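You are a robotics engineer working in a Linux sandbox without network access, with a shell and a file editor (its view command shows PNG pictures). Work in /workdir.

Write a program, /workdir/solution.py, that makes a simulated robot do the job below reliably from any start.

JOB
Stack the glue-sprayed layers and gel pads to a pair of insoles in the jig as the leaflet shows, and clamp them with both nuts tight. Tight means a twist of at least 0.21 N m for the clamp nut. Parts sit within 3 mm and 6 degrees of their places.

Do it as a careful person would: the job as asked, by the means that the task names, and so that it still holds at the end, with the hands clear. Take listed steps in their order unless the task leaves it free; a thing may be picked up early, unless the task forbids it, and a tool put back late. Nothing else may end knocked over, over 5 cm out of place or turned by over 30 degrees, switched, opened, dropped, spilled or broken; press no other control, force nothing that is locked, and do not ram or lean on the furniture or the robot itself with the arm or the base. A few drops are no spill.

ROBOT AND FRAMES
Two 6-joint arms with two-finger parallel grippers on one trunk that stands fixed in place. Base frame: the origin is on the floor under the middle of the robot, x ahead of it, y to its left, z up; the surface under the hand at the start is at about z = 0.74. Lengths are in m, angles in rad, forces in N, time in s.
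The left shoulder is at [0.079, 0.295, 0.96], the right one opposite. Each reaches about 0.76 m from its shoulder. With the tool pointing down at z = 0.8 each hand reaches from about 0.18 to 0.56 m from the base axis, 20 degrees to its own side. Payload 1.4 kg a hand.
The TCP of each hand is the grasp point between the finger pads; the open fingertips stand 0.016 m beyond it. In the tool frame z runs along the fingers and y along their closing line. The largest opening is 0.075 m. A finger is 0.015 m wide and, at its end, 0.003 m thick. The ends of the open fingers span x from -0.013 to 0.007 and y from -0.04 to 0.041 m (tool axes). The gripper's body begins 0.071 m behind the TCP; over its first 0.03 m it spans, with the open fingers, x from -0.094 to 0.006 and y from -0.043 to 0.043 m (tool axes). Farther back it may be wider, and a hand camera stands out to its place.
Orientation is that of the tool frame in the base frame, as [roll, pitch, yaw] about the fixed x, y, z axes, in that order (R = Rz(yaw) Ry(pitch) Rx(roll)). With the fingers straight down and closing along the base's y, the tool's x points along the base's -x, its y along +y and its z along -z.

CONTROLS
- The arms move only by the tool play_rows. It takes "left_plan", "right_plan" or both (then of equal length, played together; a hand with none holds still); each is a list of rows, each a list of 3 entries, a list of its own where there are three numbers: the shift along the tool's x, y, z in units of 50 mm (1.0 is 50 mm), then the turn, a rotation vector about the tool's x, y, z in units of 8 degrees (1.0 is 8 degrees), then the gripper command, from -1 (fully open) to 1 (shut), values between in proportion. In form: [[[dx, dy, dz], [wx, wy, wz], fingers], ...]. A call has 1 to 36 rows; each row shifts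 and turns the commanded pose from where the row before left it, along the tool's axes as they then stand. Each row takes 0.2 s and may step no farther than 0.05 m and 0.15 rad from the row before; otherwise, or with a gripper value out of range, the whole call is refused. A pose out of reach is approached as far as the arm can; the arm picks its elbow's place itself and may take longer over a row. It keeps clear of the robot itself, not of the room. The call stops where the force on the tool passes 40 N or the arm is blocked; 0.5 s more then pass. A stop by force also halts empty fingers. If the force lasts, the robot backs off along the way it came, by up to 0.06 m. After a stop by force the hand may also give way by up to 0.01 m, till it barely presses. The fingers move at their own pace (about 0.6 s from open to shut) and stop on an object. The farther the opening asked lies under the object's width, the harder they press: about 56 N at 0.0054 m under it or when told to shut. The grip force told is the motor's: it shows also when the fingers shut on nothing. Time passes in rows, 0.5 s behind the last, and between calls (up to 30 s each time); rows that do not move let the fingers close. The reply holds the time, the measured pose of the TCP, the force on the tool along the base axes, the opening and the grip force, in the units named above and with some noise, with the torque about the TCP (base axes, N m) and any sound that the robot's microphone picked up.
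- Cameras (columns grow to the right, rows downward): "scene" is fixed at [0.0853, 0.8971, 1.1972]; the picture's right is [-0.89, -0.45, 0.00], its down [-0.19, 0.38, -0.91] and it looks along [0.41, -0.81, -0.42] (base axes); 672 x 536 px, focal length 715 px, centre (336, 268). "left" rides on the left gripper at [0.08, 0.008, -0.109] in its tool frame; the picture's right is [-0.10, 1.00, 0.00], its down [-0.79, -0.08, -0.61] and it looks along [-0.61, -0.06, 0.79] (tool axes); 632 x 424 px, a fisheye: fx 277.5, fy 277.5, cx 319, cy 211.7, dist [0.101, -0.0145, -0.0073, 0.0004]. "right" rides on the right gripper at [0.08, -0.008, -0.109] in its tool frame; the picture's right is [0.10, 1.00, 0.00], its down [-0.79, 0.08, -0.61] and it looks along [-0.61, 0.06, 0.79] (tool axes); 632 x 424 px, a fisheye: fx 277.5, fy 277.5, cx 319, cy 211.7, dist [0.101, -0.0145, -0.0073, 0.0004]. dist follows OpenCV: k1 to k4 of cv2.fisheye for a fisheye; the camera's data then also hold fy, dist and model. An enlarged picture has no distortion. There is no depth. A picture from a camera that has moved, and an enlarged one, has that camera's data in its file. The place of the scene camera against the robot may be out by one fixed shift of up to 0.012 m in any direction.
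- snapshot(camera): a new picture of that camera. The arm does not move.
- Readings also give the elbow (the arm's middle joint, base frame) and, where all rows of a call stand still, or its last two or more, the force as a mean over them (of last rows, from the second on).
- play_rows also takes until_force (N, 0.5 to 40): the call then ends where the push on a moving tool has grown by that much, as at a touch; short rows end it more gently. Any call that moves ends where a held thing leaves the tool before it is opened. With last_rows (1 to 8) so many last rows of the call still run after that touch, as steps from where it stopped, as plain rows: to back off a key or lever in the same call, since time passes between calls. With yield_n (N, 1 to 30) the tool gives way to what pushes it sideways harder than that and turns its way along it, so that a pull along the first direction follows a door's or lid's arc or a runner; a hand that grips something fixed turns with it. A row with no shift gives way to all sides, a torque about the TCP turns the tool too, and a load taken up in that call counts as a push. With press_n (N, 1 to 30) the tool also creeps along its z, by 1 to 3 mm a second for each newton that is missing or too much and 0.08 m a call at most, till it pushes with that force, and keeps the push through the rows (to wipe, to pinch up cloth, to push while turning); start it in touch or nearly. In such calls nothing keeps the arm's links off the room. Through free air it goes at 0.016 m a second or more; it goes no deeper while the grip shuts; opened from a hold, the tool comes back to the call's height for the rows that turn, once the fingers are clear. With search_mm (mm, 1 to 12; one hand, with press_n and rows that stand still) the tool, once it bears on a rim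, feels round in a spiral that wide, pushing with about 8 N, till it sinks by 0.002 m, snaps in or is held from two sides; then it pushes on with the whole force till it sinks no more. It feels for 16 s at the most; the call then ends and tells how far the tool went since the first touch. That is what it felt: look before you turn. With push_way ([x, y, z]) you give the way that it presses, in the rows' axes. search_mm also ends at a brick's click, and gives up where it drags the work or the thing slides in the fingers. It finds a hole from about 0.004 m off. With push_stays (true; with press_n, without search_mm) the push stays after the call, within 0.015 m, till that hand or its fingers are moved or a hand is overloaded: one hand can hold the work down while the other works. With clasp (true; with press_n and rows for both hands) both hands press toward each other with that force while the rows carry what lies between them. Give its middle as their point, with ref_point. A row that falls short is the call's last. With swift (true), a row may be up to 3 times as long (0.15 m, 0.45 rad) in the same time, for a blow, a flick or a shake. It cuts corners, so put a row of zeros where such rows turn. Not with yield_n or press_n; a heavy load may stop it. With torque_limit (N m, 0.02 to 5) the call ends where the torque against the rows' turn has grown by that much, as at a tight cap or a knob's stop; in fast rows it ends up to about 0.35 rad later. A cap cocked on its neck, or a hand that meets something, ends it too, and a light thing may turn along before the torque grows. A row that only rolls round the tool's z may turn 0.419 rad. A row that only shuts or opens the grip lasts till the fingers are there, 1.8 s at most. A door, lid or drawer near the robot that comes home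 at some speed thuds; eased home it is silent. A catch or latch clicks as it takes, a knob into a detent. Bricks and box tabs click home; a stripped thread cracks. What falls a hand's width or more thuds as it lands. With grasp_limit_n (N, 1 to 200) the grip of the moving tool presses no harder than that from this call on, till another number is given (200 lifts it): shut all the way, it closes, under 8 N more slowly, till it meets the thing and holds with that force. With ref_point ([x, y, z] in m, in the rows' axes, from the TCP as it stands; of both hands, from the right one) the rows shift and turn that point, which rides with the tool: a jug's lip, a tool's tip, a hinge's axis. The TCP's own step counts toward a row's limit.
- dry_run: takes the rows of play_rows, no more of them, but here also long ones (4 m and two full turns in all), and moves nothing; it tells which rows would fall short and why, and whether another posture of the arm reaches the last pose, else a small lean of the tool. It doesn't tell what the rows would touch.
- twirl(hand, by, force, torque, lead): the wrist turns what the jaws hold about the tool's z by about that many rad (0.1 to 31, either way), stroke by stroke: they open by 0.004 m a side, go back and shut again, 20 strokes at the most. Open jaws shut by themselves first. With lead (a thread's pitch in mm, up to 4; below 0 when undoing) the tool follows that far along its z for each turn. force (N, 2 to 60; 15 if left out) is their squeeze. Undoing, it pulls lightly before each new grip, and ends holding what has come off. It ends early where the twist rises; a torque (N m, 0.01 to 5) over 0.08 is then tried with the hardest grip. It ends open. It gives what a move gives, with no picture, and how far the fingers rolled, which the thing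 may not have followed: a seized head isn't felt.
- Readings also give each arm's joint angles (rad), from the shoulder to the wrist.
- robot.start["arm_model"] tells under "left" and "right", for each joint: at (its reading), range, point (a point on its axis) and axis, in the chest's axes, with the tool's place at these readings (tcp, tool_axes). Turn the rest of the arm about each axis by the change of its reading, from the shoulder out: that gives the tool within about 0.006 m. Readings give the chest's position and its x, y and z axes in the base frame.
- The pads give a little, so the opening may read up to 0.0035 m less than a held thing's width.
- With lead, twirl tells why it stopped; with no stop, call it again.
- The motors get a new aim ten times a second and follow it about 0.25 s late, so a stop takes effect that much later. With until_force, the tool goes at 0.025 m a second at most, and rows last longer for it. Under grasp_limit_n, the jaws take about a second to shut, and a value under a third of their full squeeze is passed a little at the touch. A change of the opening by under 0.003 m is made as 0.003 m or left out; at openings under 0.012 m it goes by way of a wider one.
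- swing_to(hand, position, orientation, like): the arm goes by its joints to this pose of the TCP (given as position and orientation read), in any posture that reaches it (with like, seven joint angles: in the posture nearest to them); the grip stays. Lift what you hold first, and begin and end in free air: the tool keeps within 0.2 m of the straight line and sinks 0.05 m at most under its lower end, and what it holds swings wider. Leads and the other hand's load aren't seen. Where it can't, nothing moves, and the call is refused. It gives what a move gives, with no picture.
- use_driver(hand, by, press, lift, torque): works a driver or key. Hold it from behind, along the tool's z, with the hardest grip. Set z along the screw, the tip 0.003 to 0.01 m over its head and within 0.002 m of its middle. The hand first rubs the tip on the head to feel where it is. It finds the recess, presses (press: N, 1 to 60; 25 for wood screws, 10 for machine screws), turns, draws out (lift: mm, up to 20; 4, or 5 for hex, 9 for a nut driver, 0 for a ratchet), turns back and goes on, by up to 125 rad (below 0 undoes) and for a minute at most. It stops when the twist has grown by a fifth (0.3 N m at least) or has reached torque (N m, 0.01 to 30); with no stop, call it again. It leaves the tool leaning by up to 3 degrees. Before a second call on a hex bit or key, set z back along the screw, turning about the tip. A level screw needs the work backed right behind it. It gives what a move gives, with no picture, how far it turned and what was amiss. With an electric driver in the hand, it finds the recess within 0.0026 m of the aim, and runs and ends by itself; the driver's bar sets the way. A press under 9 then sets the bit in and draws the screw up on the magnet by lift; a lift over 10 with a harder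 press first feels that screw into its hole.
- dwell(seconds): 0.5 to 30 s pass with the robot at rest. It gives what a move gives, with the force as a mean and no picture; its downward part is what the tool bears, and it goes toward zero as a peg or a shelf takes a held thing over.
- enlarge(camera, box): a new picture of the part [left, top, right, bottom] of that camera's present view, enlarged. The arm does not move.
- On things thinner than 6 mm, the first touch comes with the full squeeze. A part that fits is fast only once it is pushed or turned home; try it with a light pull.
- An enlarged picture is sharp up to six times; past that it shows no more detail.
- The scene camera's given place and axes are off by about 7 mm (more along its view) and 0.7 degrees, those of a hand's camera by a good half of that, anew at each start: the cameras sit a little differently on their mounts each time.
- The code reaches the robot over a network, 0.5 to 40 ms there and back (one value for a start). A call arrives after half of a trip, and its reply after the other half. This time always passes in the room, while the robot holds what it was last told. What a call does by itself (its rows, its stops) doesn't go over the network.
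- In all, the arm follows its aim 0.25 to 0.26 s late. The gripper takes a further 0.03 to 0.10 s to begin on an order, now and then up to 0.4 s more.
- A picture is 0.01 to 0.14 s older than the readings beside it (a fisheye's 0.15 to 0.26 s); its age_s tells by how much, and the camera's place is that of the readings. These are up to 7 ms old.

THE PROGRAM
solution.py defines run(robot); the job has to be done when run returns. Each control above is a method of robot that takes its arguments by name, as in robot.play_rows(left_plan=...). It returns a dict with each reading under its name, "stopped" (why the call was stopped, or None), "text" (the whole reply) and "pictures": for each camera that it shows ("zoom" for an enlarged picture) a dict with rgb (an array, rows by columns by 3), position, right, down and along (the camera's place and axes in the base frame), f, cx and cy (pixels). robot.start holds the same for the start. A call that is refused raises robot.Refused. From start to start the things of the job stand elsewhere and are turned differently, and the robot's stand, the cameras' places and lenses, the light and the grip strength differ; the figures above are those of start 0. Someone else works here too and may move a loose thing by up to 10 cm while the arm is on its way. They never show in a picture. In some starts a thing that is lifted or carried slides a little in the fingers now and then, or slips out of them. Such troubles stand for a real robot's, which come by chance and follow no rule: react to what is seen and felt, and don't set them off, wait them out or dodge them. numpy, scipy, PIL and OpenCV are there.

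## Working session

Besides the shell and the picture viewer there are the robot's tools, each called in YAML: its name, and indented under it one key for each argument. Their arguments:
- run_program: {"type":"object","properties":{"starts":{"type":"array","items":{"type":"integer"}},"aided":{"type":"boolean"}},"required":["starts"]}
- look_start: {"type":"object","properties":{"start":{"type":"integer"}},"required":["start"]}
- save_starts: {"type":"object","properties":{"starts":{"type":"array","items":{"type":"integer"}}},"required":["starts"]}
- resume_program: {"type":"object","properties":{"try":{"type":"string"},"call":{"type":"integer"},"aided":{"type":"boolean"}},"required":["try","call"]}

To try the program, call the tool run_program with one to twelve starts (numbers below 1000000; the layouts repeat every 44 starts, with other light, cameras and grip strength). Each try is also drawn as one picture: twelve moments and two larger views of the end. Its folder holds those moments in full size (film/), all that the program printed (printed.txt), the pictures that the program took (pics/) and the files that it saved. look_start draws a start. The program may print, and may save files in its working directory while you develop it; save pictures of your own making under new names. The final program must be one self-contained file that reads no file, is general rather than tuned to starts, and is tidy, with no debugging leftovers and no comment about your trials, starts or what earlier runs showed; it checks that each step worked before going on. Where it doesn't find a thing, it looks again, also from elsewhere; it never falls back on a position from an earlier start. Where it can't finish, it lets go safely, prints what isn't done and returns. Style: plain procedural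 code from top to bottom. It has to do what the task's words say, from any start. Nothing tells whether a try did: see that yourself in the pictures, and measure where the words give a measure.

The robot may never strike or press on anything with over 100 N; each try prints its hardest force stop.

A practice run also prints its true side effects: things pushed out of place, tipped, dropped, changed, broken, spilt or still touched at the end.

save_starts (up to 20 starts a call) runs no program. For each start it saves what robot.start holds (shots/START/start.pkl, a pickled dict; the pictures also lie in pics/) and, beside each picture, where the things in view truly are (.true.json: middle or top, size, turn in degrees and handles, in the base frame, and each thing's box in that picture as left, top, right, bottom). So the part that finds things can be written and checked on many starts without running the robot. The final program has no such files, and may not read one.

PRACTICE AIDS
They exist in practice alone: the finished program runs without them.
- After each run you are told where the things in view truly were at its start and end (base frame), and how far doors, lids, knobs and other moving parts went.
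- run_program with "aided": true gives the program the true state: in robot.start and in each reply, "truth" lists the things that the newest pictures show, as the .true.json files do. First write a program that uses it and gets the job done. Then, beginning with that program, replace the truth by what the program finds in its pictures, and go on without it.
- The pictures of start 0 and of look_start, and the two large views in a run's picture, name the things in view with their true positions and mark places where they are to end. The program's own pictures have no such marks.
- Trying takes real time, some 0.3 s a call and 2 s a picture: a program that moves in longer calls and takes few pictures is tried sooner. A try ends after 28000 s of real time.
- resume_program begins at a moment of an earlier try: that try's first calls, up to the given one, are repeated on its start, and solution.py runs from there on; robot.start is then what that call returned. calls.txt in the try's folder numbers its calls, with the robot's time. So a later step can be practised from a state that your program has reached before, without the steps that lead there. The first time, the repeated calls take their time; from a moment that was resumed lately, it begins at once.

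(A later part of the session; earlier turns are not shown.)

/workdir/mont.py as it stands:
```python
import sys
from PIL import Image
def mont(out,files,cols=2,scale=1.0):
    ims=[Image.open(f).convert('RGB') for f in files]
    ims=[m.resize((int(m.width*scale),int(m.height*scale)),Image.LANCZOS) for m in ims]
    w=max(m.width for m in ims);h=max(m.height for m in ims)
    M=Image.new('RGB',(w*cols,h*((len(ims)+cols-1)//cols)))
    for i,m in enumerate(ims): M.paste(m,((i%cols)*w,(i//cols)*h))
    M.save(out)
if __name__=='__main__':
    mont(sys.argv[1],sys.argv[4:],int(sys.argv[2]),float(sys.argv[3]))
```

View /workdir/pics/a.png

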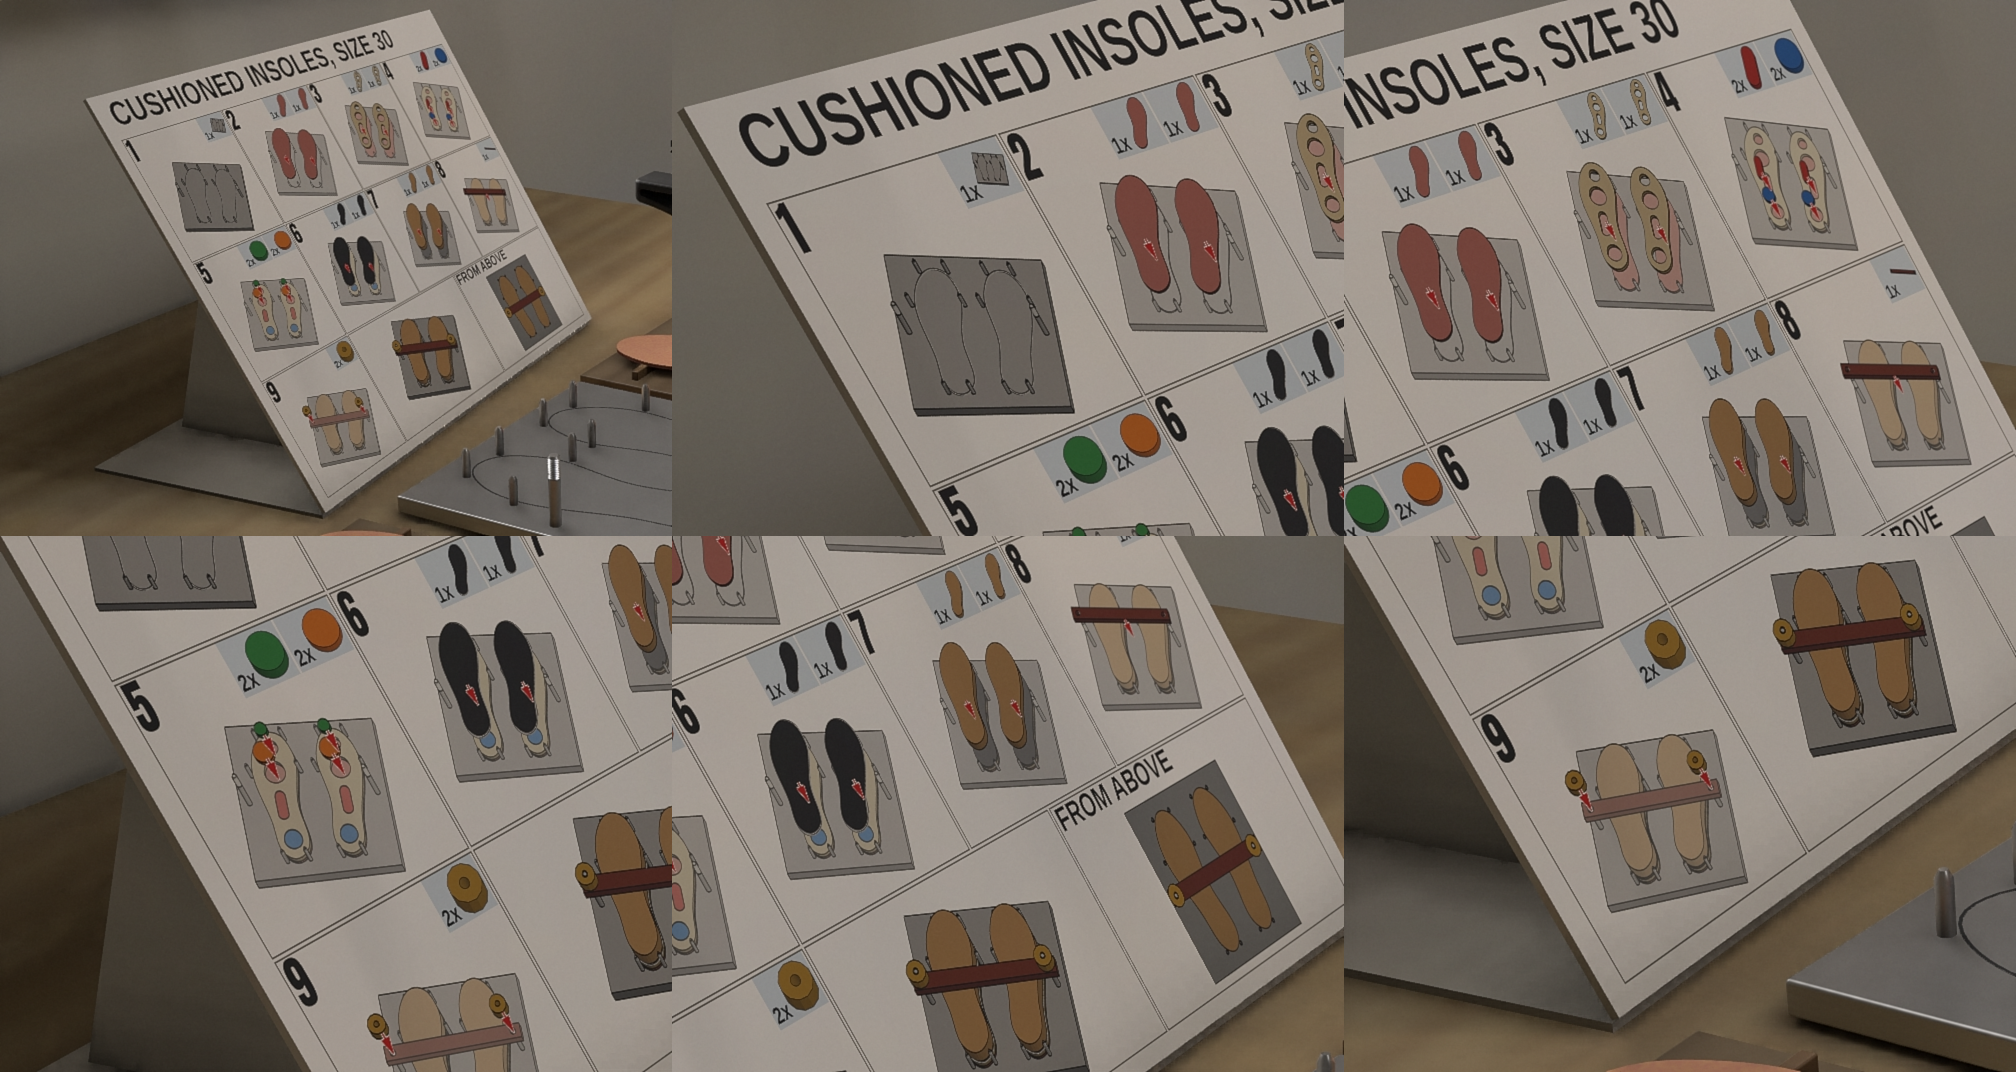

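View /workdir/pics/b.png

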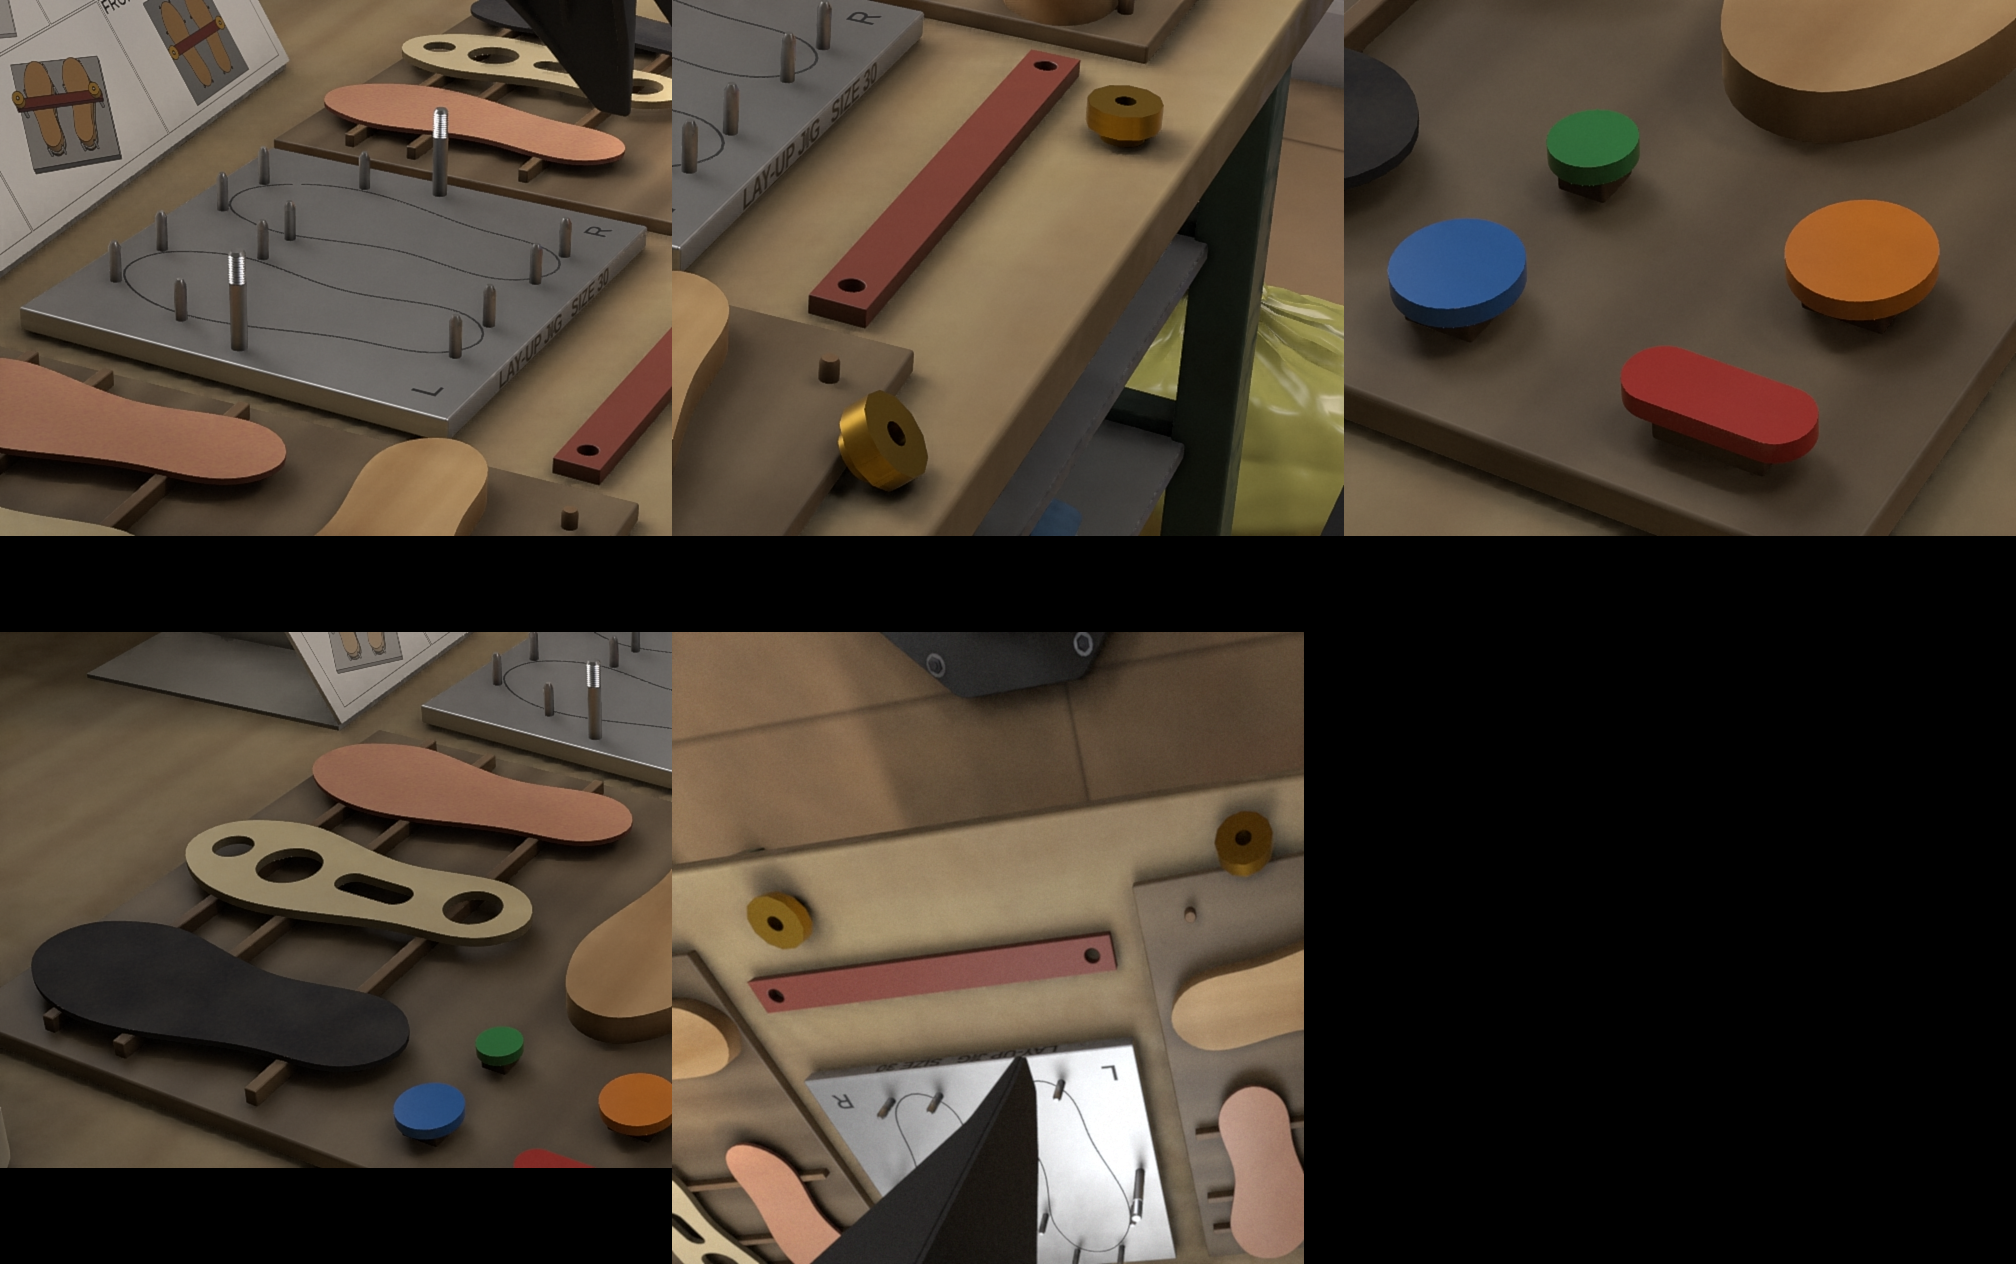

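```bash
cd /workdir; python3 -c "
import json,pickle,numpy as np
for i in range(20):
    T={}
    for c in ['scene','left','right']:
        d=json.load(open(f'shots/{i}/pics/000_{c}.true.json'))['things']
        for t in d: T[(t['name'],tuple(t['centre']))]=t
    T=list(T.values())
    s=pickle.load(open(f'shots/{i}/start.pkl','rb'))
    f=lambda n:' '.join('%s/%d'%(','.join('%.3f'%v for v in t['centre'][:2]),t['yaw']) for t in T if t['name']==n)
    print(i,len(T),'J',f('lay-up jig'),T[0]['foot_top_z'][0],'LF',f('left-foot cut-out foam layer'),'LB',f('left-foot press block'),'RF',f('right-foot cut-out foam layer'),'RB',f('right-foot press block'), set(t['name'] for t in T if 'nut' in t['name'] or 'bar' in t['name']))
    p=s['pictures']
    print('    scene',p['scene']['position'],p['scene']['f'],p['scene']['rgb'].shape,'hand',p['left']['f'],p['right']['f'],p['left']['cx'],p['left']['cy'],p['left']['dist'],p['left']['rgb'].shape,s['chest position'])
"
```

```text
0 16 J 0.545,0.060/-90 0.74 LF 0.561,0.364/-88 LB 0.401,0.302/2 RF 0.571,-0.241/-90 RB 0.391,-0.177/-170 set()
    scene [0.0853 0.8971 1.1972] 714.7 (536, 672, 3) hand 277.5 277.5 319.0 211.7 [ 0.101  -0.0145 -0.0073  0.0004] (424, 632, 3) [0.0001, 0.0001, 0.96]
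1 16 J 0.595,0.010/-90 0.74 LF 0.621,0.326/-85 LB 0.464,0.257/5 RF 0.621,-0.291/-90 RB 0.459,-0.236/180 set()
    scene [0.125  0.8574 1.1966] 676.9 (536, 672, 3) hand 277.5 277.5 319.0 211.7 [ 0.101  -0.0145 -0.0073  0.0004] (424, 632, 3) [-0.0001, 0.0001, 0.9602]
2 16 J 0.595,0.010/-90 0.74 LF 0.639,0.324/-88 LB 0.478,0.264/2 RF 0.617,-0.294/-92 RB 0.457,-0.232/178 set()
    scene [-0.0339  1.1574  1.3212] 736.3 (536, 672, 3) hand 277.5 277.5 319.0 211.7 [ 0.101  -0.0145 -0.0073  0.0004] (424, 632, 3) [0.0, -0.0001, 0.9599]
3 16 J 0.545,0.060/-90 0.74 LF 0.590,0.364/-89 LB 0.429,0.304/1 RF 0.571,-0.241/-90 RB 0.409,-0.185/-180 set()
    scene [0.0061 0.8578 1.2105] 683.6 (536, 672, 3) hand 277.5 277.5 319.0 211.7 [ 0.101  -0.0145 -0.0073  0.0004] (424, 632, 3) [-0.0001, 0.0, 0.96]
4 16 J 0.545,0.010/-90 0.74 LF 0.587,0.314/-88 LB 0.426,0.253/2 RF 0.562,-0.305/-94 RB 0.403,-0.240/176 set()
    scene [ 0.3211 -0.8941  1.2395] 648.2 (536, 672, 3) hand 277.5 277.5 319.0 211.7 [ 0.101  -0.0145 -0.0073  0.0004] (424, 632, 3) [-0.0001, -0.0, 0.9601]
5 16 J 0.595,0.010/-90 0.74 LF 0.628,0.319/-87 LB 0.469,0.254/3 RF 0.603,-0.311/-90 RB 0.440,-0.256/-180 set()
    scene [ 0.016  -0.8037  1.1824] 694.9 (536, 672, 3) hand 277.5 277.5 319.0 211.7 [ 0.101  -0.0145 -0.0073  0.0004] (424, 632, 3) [0.0001, -0.0002, 0.9598]
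6 16 J 0.595,-0.090/-90 0.74 LF 0.624,0.217/-87 LB 0.464,0.154/3 RF 0.621,-0.391/-90 RB 0.459,-0.336/180 set()
    scene [ 0.1695 -1.2678  1.2548] 736.3 (536, 672, 3) hand 277.5 277.5 319.0 211.7 [ 0.101  -0.0145 -0.0073  0.0004] (424, 632, 3) [-0.0002, 0.0001, 0.9599]
7 16 J 0.595,0.010/-90 0.74 LF 0.614,0.321/-86 LB 0.456,0.254/4 RF 0.608,-0.290/-87 RB 0.443,-0.242/-177 set()
    scene [-0.0157  1.1533  1.2957] 736.3 (536, 672, 3) hand 277.5 277.5 319.0 211.7 [ 0.101  -0.0145 -0.0073  0.0004] (424, 632, 3) [-0.0001, -0.0002, 0.9601]
8 16 J 0.545,0.060/-90 0.74 LF 0.593,0.372/-89 LB 0.432,0.313/1 RF 0.556,-0.240/-91 RB 0.395,-0.182/179 set()
    scene [0.2999 0.9872 1.1526] 688.2 (536, 672, 3) hand 277.5 277.5 319.0 211.7 [ 0.101  -0.0145 -0.0073  0.0004] (424, 632, 3) [-0.0001, -0.0, 0.9601]
9 16 J 0.595,0.010/-90 0.74 LF 0.631,0.315/-87 LB 0.471,0.252/3 RF 0.621,-0.291/-90 RB 0.459,-0.236/180 set()
    scene [ 0.2392 -0.8757  1.1583] 672.2 (536, 672, 3) hand 277.5 277.5 319.0 211.7 [ 0.101  -0.0145 -0.0073  0.0004] (424, 632, 3) [-0.0, -0.0, 0.96]
10 16 J 0.545,0.010/-90 0.74 LF 0.571,0.311/-90 LB 0.409,0.254/0 RF 0.571,-0.291/-90 RB 0.409,-0.236/180 set()
    scene [ 0.0983 -0.8461  1.1029] 689.0 (536, 672, 3) hand 277.5 277.5 319.0 211.7 [ 0.101  -0.0145 -0.0073  0.0004] (424, 632, 3) [-0.0002, -0.0001, 0.9601]
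11 16 J 0.545,0.060/-90 0.74 LF 0.598,0.365/-89 LB 0.437,0.307/1 RF 0.566,-0.241/-88 RB 0.401,-0.192/-178 set()
    scene [0.148  1.2798 1.2909] 736.3 (536, 672, 3) hand 277.5 277.5 319.0 211.7 [ 0.101  -0.0145 -0.0073  0.0004] (424, 632, 3) [-0.0, -0.0001, 0.9598]
12 16 J 0.595,-0.040/-90 0.74 LF 0.621,0.271/-87 LB 0.462,0.207/3 RF 0.606,-0.355/-87 RB 0.441,-0.307/-177 set()
    scene [ 0.431  -0.9835  1.1209] 644.8 (536, 672, 3) hand 277.5 277.5 319.0 211.7 [ 0.101  -0.0145 -0.0073  0.0004] (424, 632, 3) [-0.0001, 0.0001, 0.9601]
13 16 J 0.495,0.010/-90 0.74 LF 0.516,0.308/-89 LB 0.354,0.251/1 RF 0.511,-0.289/-90 RB 0.348,-0.232/180 set()
    scene [ 0.0785 -0.8331  1.2148] 647.5 (536, 672, 3) hand 277.5 277.5 319.0 211.7 [ 0.101  -0.0145 -0.0073  0.0004] (424, 632, 3) [0.0001, -0.0001, 0.9599]
14 16 J 0.595,0.010/-90 0.74 LF 0.630,0.320/-88 LB 0.469,0.259/2 RF 0.619,-0.302/-93 RB 0.459,-0.240/177 set()
    scene [ 0.152  -0.8559  1.1534] 684.1 (536, 672, 3) hand 277.5 277.5 319.0 211.7 [ 0.101  -0.0145 -0.0073  0.0004] (424, 632, 3) [0.0001, 0.0001, 0.9602]
15 16 J 0.495,0.010/-90 0.74 LF 0.537,0.323/-86 LB 0.378,0.257/4 RF 0.521,-0.291/-90 RB 0.359,-0.236/180 set()
    scene [0.1254 0.904  1.1575] 691.2 (536, 672, 3) hand 277.5 277.5 319.0 211.7 [ 0.101  -0.0145 -0.0073  0.0004] (424, 632, 3) [0.0001, -0.0002, 0.9602]
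16 16 J 0.576,0.010/176 0.74 LF 0.616,0.314/-90 LB 0.453,0.259/0 RF 0.621,-0.291/-90 RB 0.459,-0.236/180 set()
    scene [-0.1626 -1.0114  1.3694] 736.3 (536, 672, 3) hand 277.5 277.5 319.0 211.7 [ 0.101  -0.0145 -0.0073  0.0004] (424, 632, 3) [-0.0001, 0.0003, 0.9601]
17 16 J 0.645,-0.040/-90 0.74 LF 0.686,0.273/-87 LB 0.526,0.210/3 RF 0.671,-0.341/-90 RB 0.509,-0.286/180 set()
    scene [0.171  0.8185 1.1393] 683.3 (536, 672, 3) hand 277.5 277.5 319.0 211.7 [ 0.101  -0.0145 -0.0073  0.0004] (424, 632, 3) [-0.0, -0.0001, 0.96]
18 16 J 0.645,-0.040/-90 0.74 LF 0.666,0.265/-88 LB 0.506,0.203/2 RF 0.671,-0.341/-90 RB 0.509,-0.286/180 set()
    scene [ 0.1717 -0.8934  1.1041] 669.5 (536, 672, 3) hand 277.5 277.5 319.0 211.7 [ 0.101  -0.0145 -0.0073  0.0004] (424, 632, 3) [0.0, 0.0001, 0.9598]
19 16 J 0.645,-0.040/-90 0.74 LF 0.679,0.274/-89 LB 0.518,0.214/1 RF 0.671,-0.337/-90 RB 0.508,-0.283/-180 set()
    scene [0.2101 0.8319 1.1363] 693.2 (536, 672, 3) hand 277.5 277.5 319.0 211.7 [ 0.101  -0.0145 -0.0073  0.0004] (424, 632, 3) [-0.0001, -0.0, 0.96]
```

View /workdir/pics/m_left.png

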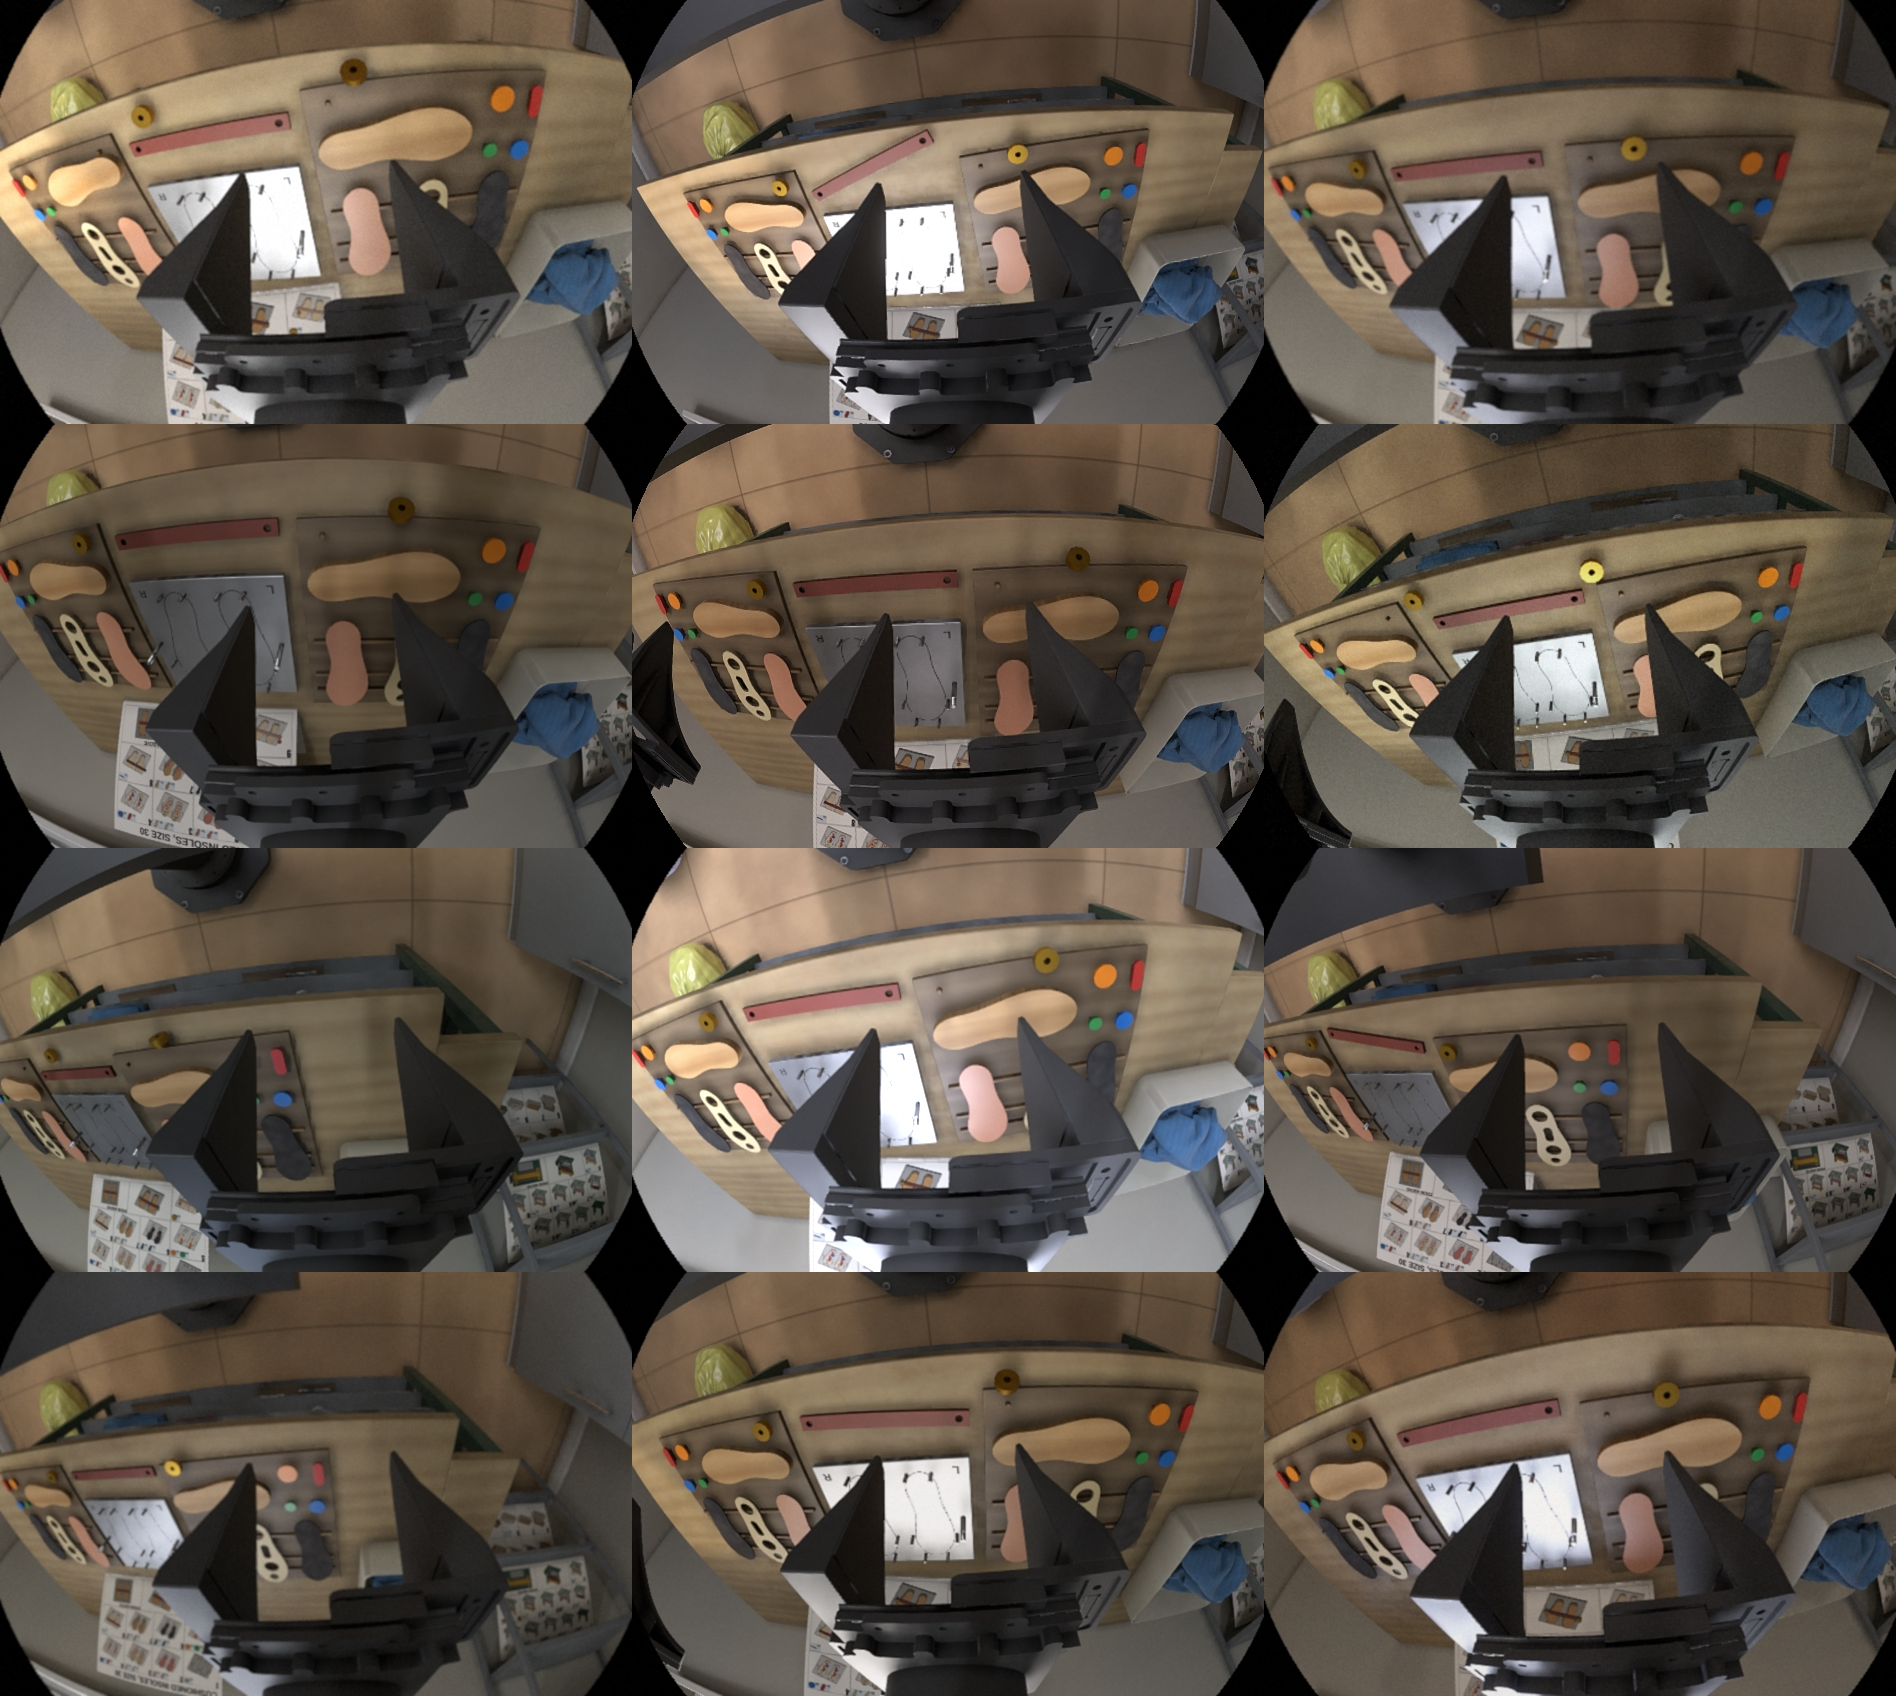

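```bash
cd /workdir; python3 mont.py pics/a.png 3 1 shots/{12,13,14,15,16,17,18,19}/pics/000_scene.png shots/16/pics/000_left.png
```

```text
(no output)
```

View /workdir/pics/a.png

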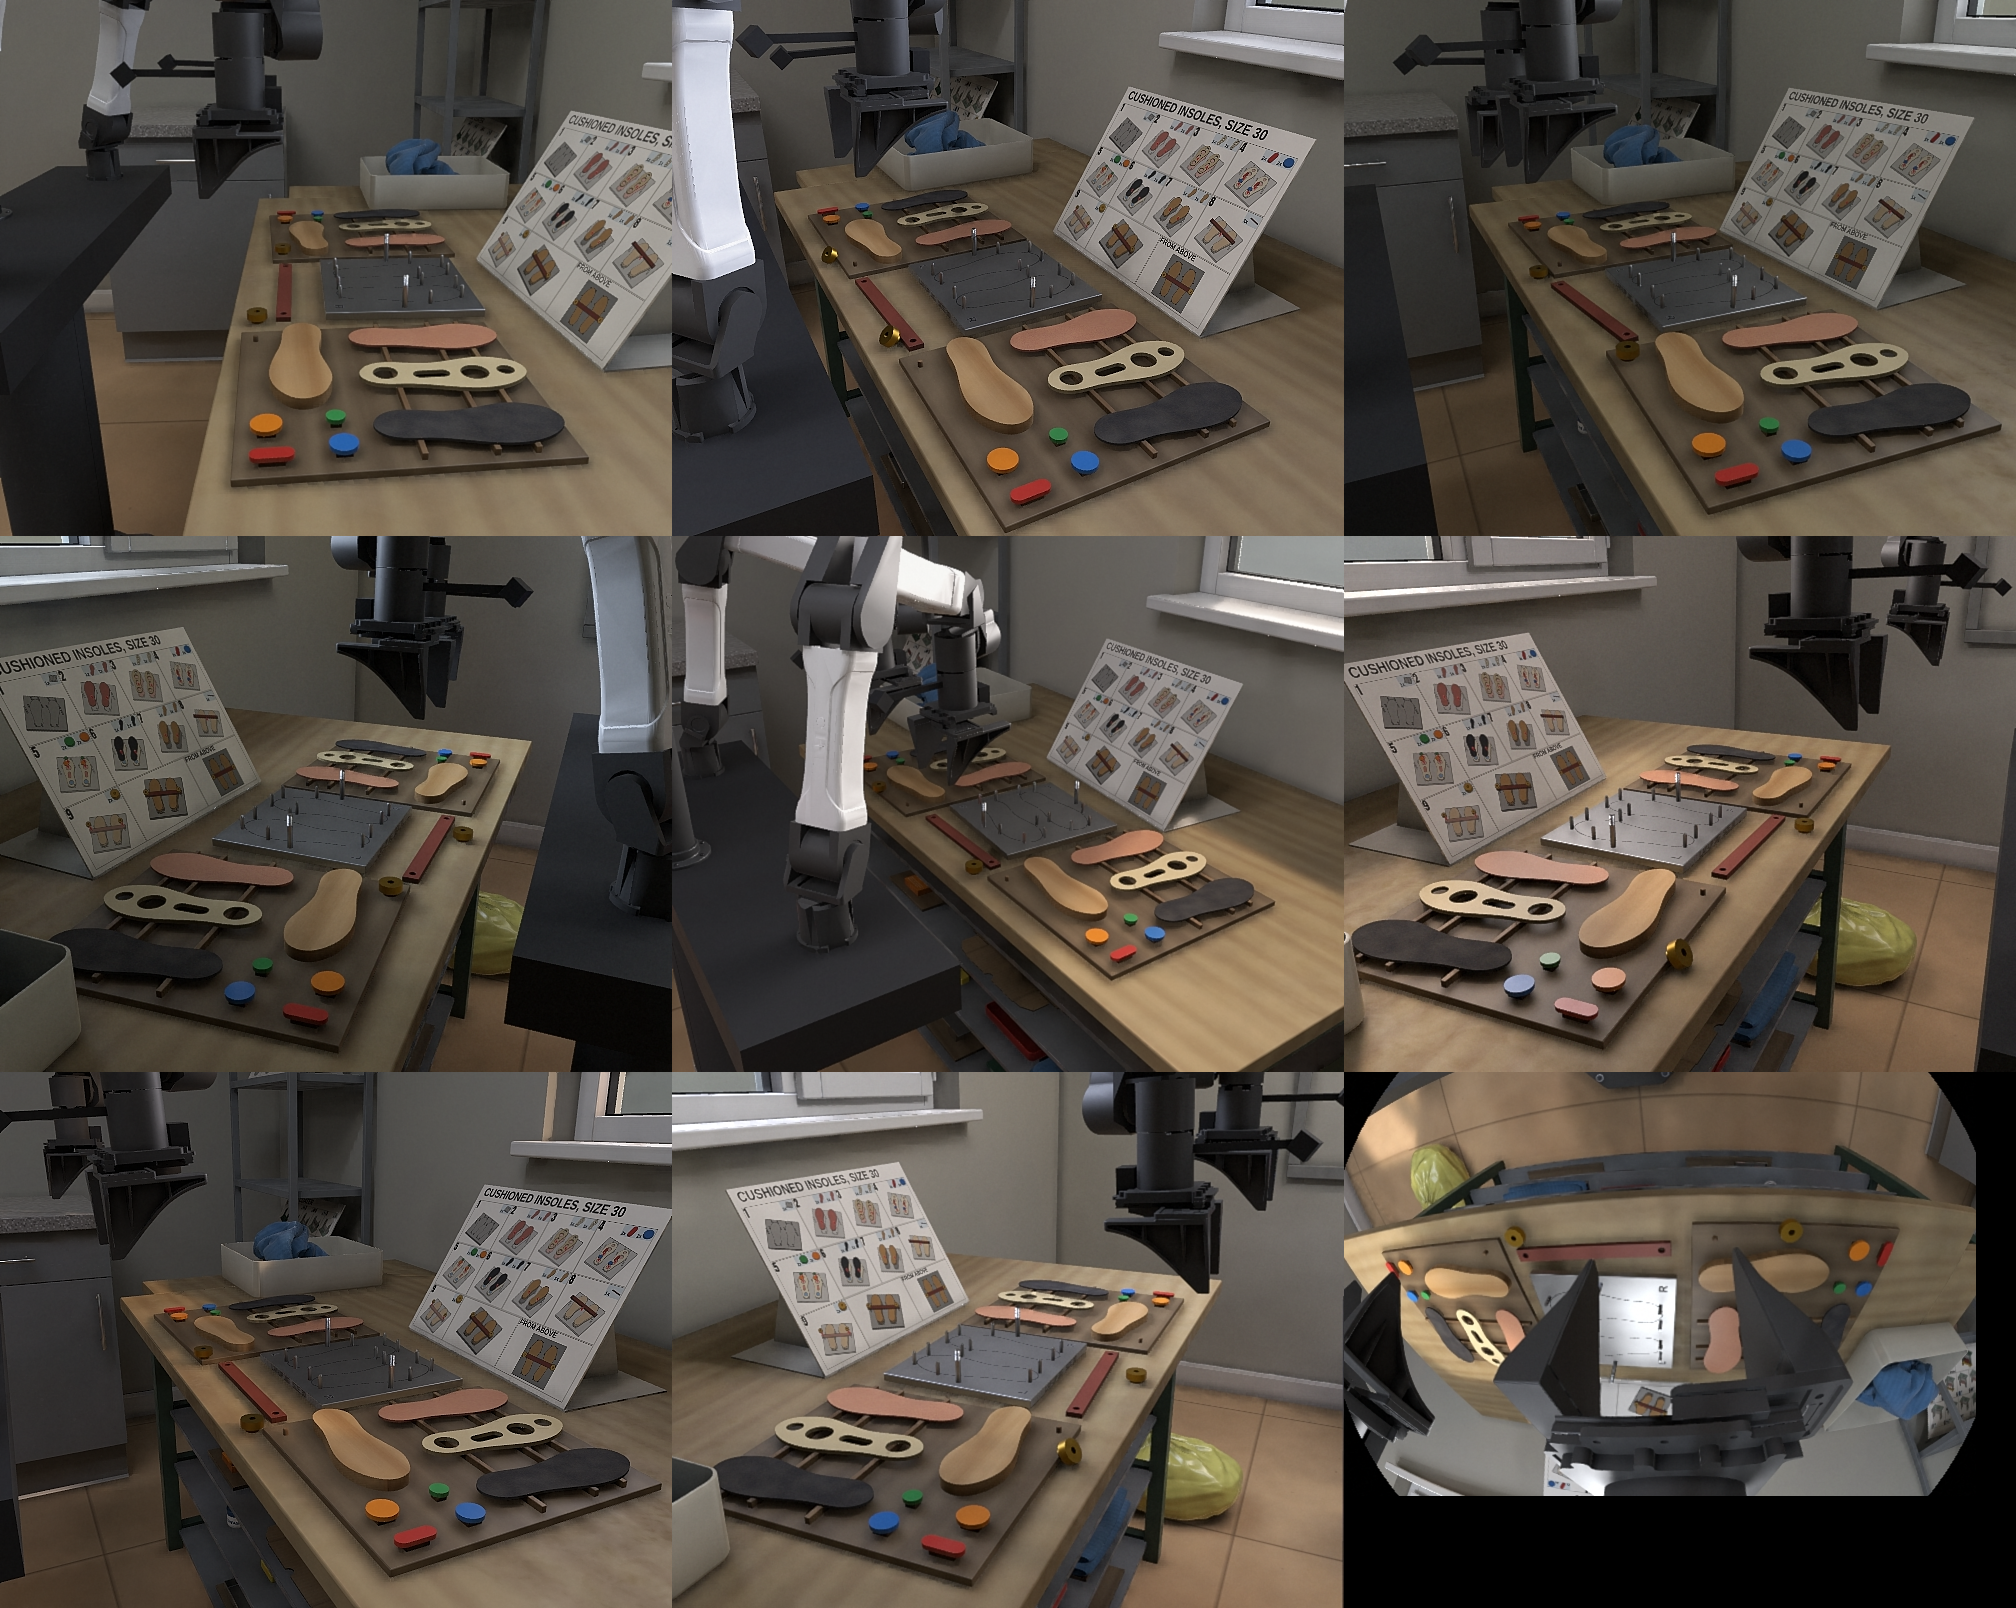

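save_starts:
  starts: [20,21,22,23,24,25,26,27,28,29,30,31,32,33]

```text
shots/20: start.pkl, pics/000_scene.true.json, pics/000_right.true.json, pics/000_left.true.json
shots/21: start.pkl, pics/000_scene.true.json, pics/000_right.true.json, pics/000_left.true.json
shots/22: start.pkl, pics/000_scene.true.json, pics/000_right.true.json, pics/000_left.true.json
shots/23: start.pkl, pics/000_scene.true.json, pics/000_right.true.json, pics/000_left.true.json
shots/24: start.pkl, pics/000_scene.true.json, pics/000_right.true.json, pics/000_left.true.json
shots/25: start.pkl, pics/000_scene.true.json, pics/000_right.true.json, pics/000_left.true.json
shots/26: start.pkl, pics/000_scene.true.json, pics/000_right.true.json, pics/000_left.true.json
shots/27: start.pkl, pics/000_scene.true.json, pics/000_right.true.json, pics/000_left.true.json
shots/28: start.pkl, pics/000_scene.true.json, pics/000_right.true.json, pics/000_left.true.json
shots/29: start.pkl, pics/000_scene.true.json, pics/000_right.true.json, pics/000_left.true.json
shots/30: start.pkl, pics/000_scene.true.json, pics/000_right.true.json, pics/000_left.true.json
shots/31: start.pkl, pics/000_scene.true.json, pics/000_right.true.json, pics/000_left.true.json
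shots/32: start.pkl, pics/000_scene.true.json, pics/000_right.true.json, pics/000_left.true.json
shots/33: start.pkl, pics/000_scene.true.json, pics/000_right.true.json, pics/000_left.true.json
```

```bash
cd /workdir; python3 -c "
import json,pickle,numpy as np
for i in range(20,34):
    T=json.load(open(f'shots/{i}/pics/000_scene.true.json'))['things']
    s=pickle.load(open(f'shots/{i}/start.pkl','rb'))
    f=lambda n:' '.join('%s/%d'%(','.join('%.3f'%v for v in t['centre'][:2]),t['yaw']) for t in T if t['name']==n)
    print(i,len(T),'J',f('lay-up jig'),'LF',f('left-foot cut-out foam layer'),'LB',f('left-foot press block'),'RF',f('right-foot cut-out foam layer'),'RB',f('right-foot press block'),s['pictures']['scene']['position'])
"
python3 - <<'E'
import pickle,numpy as np,cv2
tiles=[]
for i in range(34):
    p=pickle.load(open(f'/workdir/shots/{i}/start.pkl','rb'))['pictures']['scene']
    X,Y=np.meshgrid(np.arange(0.8,0.2,-0.0025),np.arange(0.6,-0.6,-0.0025),indexing='ij')
    P=np.stack([X,Y,X*0+0.755],-1)-p['position']
    d=P@p['along']
    m=cv2.remap(p['rgb'],(P@p['right']/d*p['f']+p['cx']).astype('f4'),(P@p['down']/d*p['f']+p['cy']).astype('f4'),cv2.INTER_LINEAR)
    m=np.clip(m*1.4,0,255).astype('u1')
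    cv2.putText(m,str(i),(5,20),0,0.7,(255,255,0),2); tiles.append(m)
tiles+= [tiles[0]*0]*2
cv2.imwrite('/workdir/pics/a.png',np.vstack([np.hstack(tiles[k:k+4]) for k in range(0,36,4)])[...,::-1])
E
```

```text
20 16 J 0.465,-0.090/91 LF 0.517,0.226/-87 LB 0.357,0.162/3 RF 0.504,-0.410/-91 RB 0.342,-0.352/179 [0.1038 0.7716 1.2373]
21 16 J 0.545,0.060/-90 LF 0.572,0.361/-90 LB 0.409,0.305/0 RF 0.571,-0.241/-90 RB 0.409,-0.186/180 [-0.0962 -1.1146  1.1224]
22 16 J 0.595,0.010/-90 LF 0.629,0.309/-91 LB 0.465,0.256/-1 RF 0.609,-0.312/-95 RB 0.452,-0.244/175 [ 0.241  -0.8655  1.291 ]
23 16 J 0.545,0.060/-90 LF 0.576,0.370/-87 LB 0.416,0.307/3 RF 0.566,-0.252/-93 RB 0.406,-0.188/177 [ 0.3199 -0.8781  1.0721]
24 16 J 0.595,0.010/-90 LF 0.619,0.310/-92 LB 0.454,0.261/-2 RF 0.616,-0.296/-89 RB 0.453,-0.243/-179 [-0.049  -1.0825  1.4045]
25 16 J 0.595,0.010/-90 LF 0.625,0.320/-86 LB 0.466,0.254/4 RF 0.621,-0.291/-90 RB 0.459,-0.236/180 [0.0772 0.8488 1.1482]
26 16 J 0.645,-0.040/-90 LF 0.691,0.269/-86 LB 0.532,0.203/4 RF 0.671,-0.341/-90 RB 0.509,-0.286/180 [-0.0377 -1.1532  1.2582]
27 16 J 0.595,-0.090/-90 LF 0.617,0.233/-85 LB 0.459,0.164/5 RF 0.618,-0.393/-90 RB 0.455,-0.337/180 [ 0.1149 -0.8752  1.2683]
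28 16 J 0.545,0.060/-90 LF 0.572,0.363/-88 LB 0.411,0.302/2 RF 0.571,-0.241/-90 RB 0.409,-0.185/180 [0.062  0.9208 1.1088]
29 16 J 0.595,0.010/-90 LF 0.623,0.320/-86 LB 0.464,0.255/4 RF 0.621,-0.291/-90 RB 0.459,-0.236/180 [0.2025 0.9174 1.0591]
30 16 J 0.545,0.060/-90 LF 0.571,0.369/-88 LB 0.411,0.308/2 RF 0.554,-0.252/-92 RB 0.393,-0.192/178 [0.1468 1.296  1.195 ]
31 16 J 0.595,0.010/-90 LF 0.622,0.311/-90 LB 0.459,0.255/0 RF 0.617,-0.309/-87 RB 0.452,-0.261/-177 [0.0631 1.2176 1.1146]
32 16 J 0.595,0.010/-90 LF 0.611,0.324/-88 LB 0.450,0.264/2 RF 0.627,-0.303/-93 RB 0.469,-0.238/177 [ 0.0894 -0.7777  1.1712]
33 16 J 0.645,-0.040/-90 LF 0.698,0.263/-89 LB 0.536,0.205/1 RF 0.673,-0.357/-89 RB 0.509,-0.303/-179 [ 0.2518 -0.932   1.1381]
```

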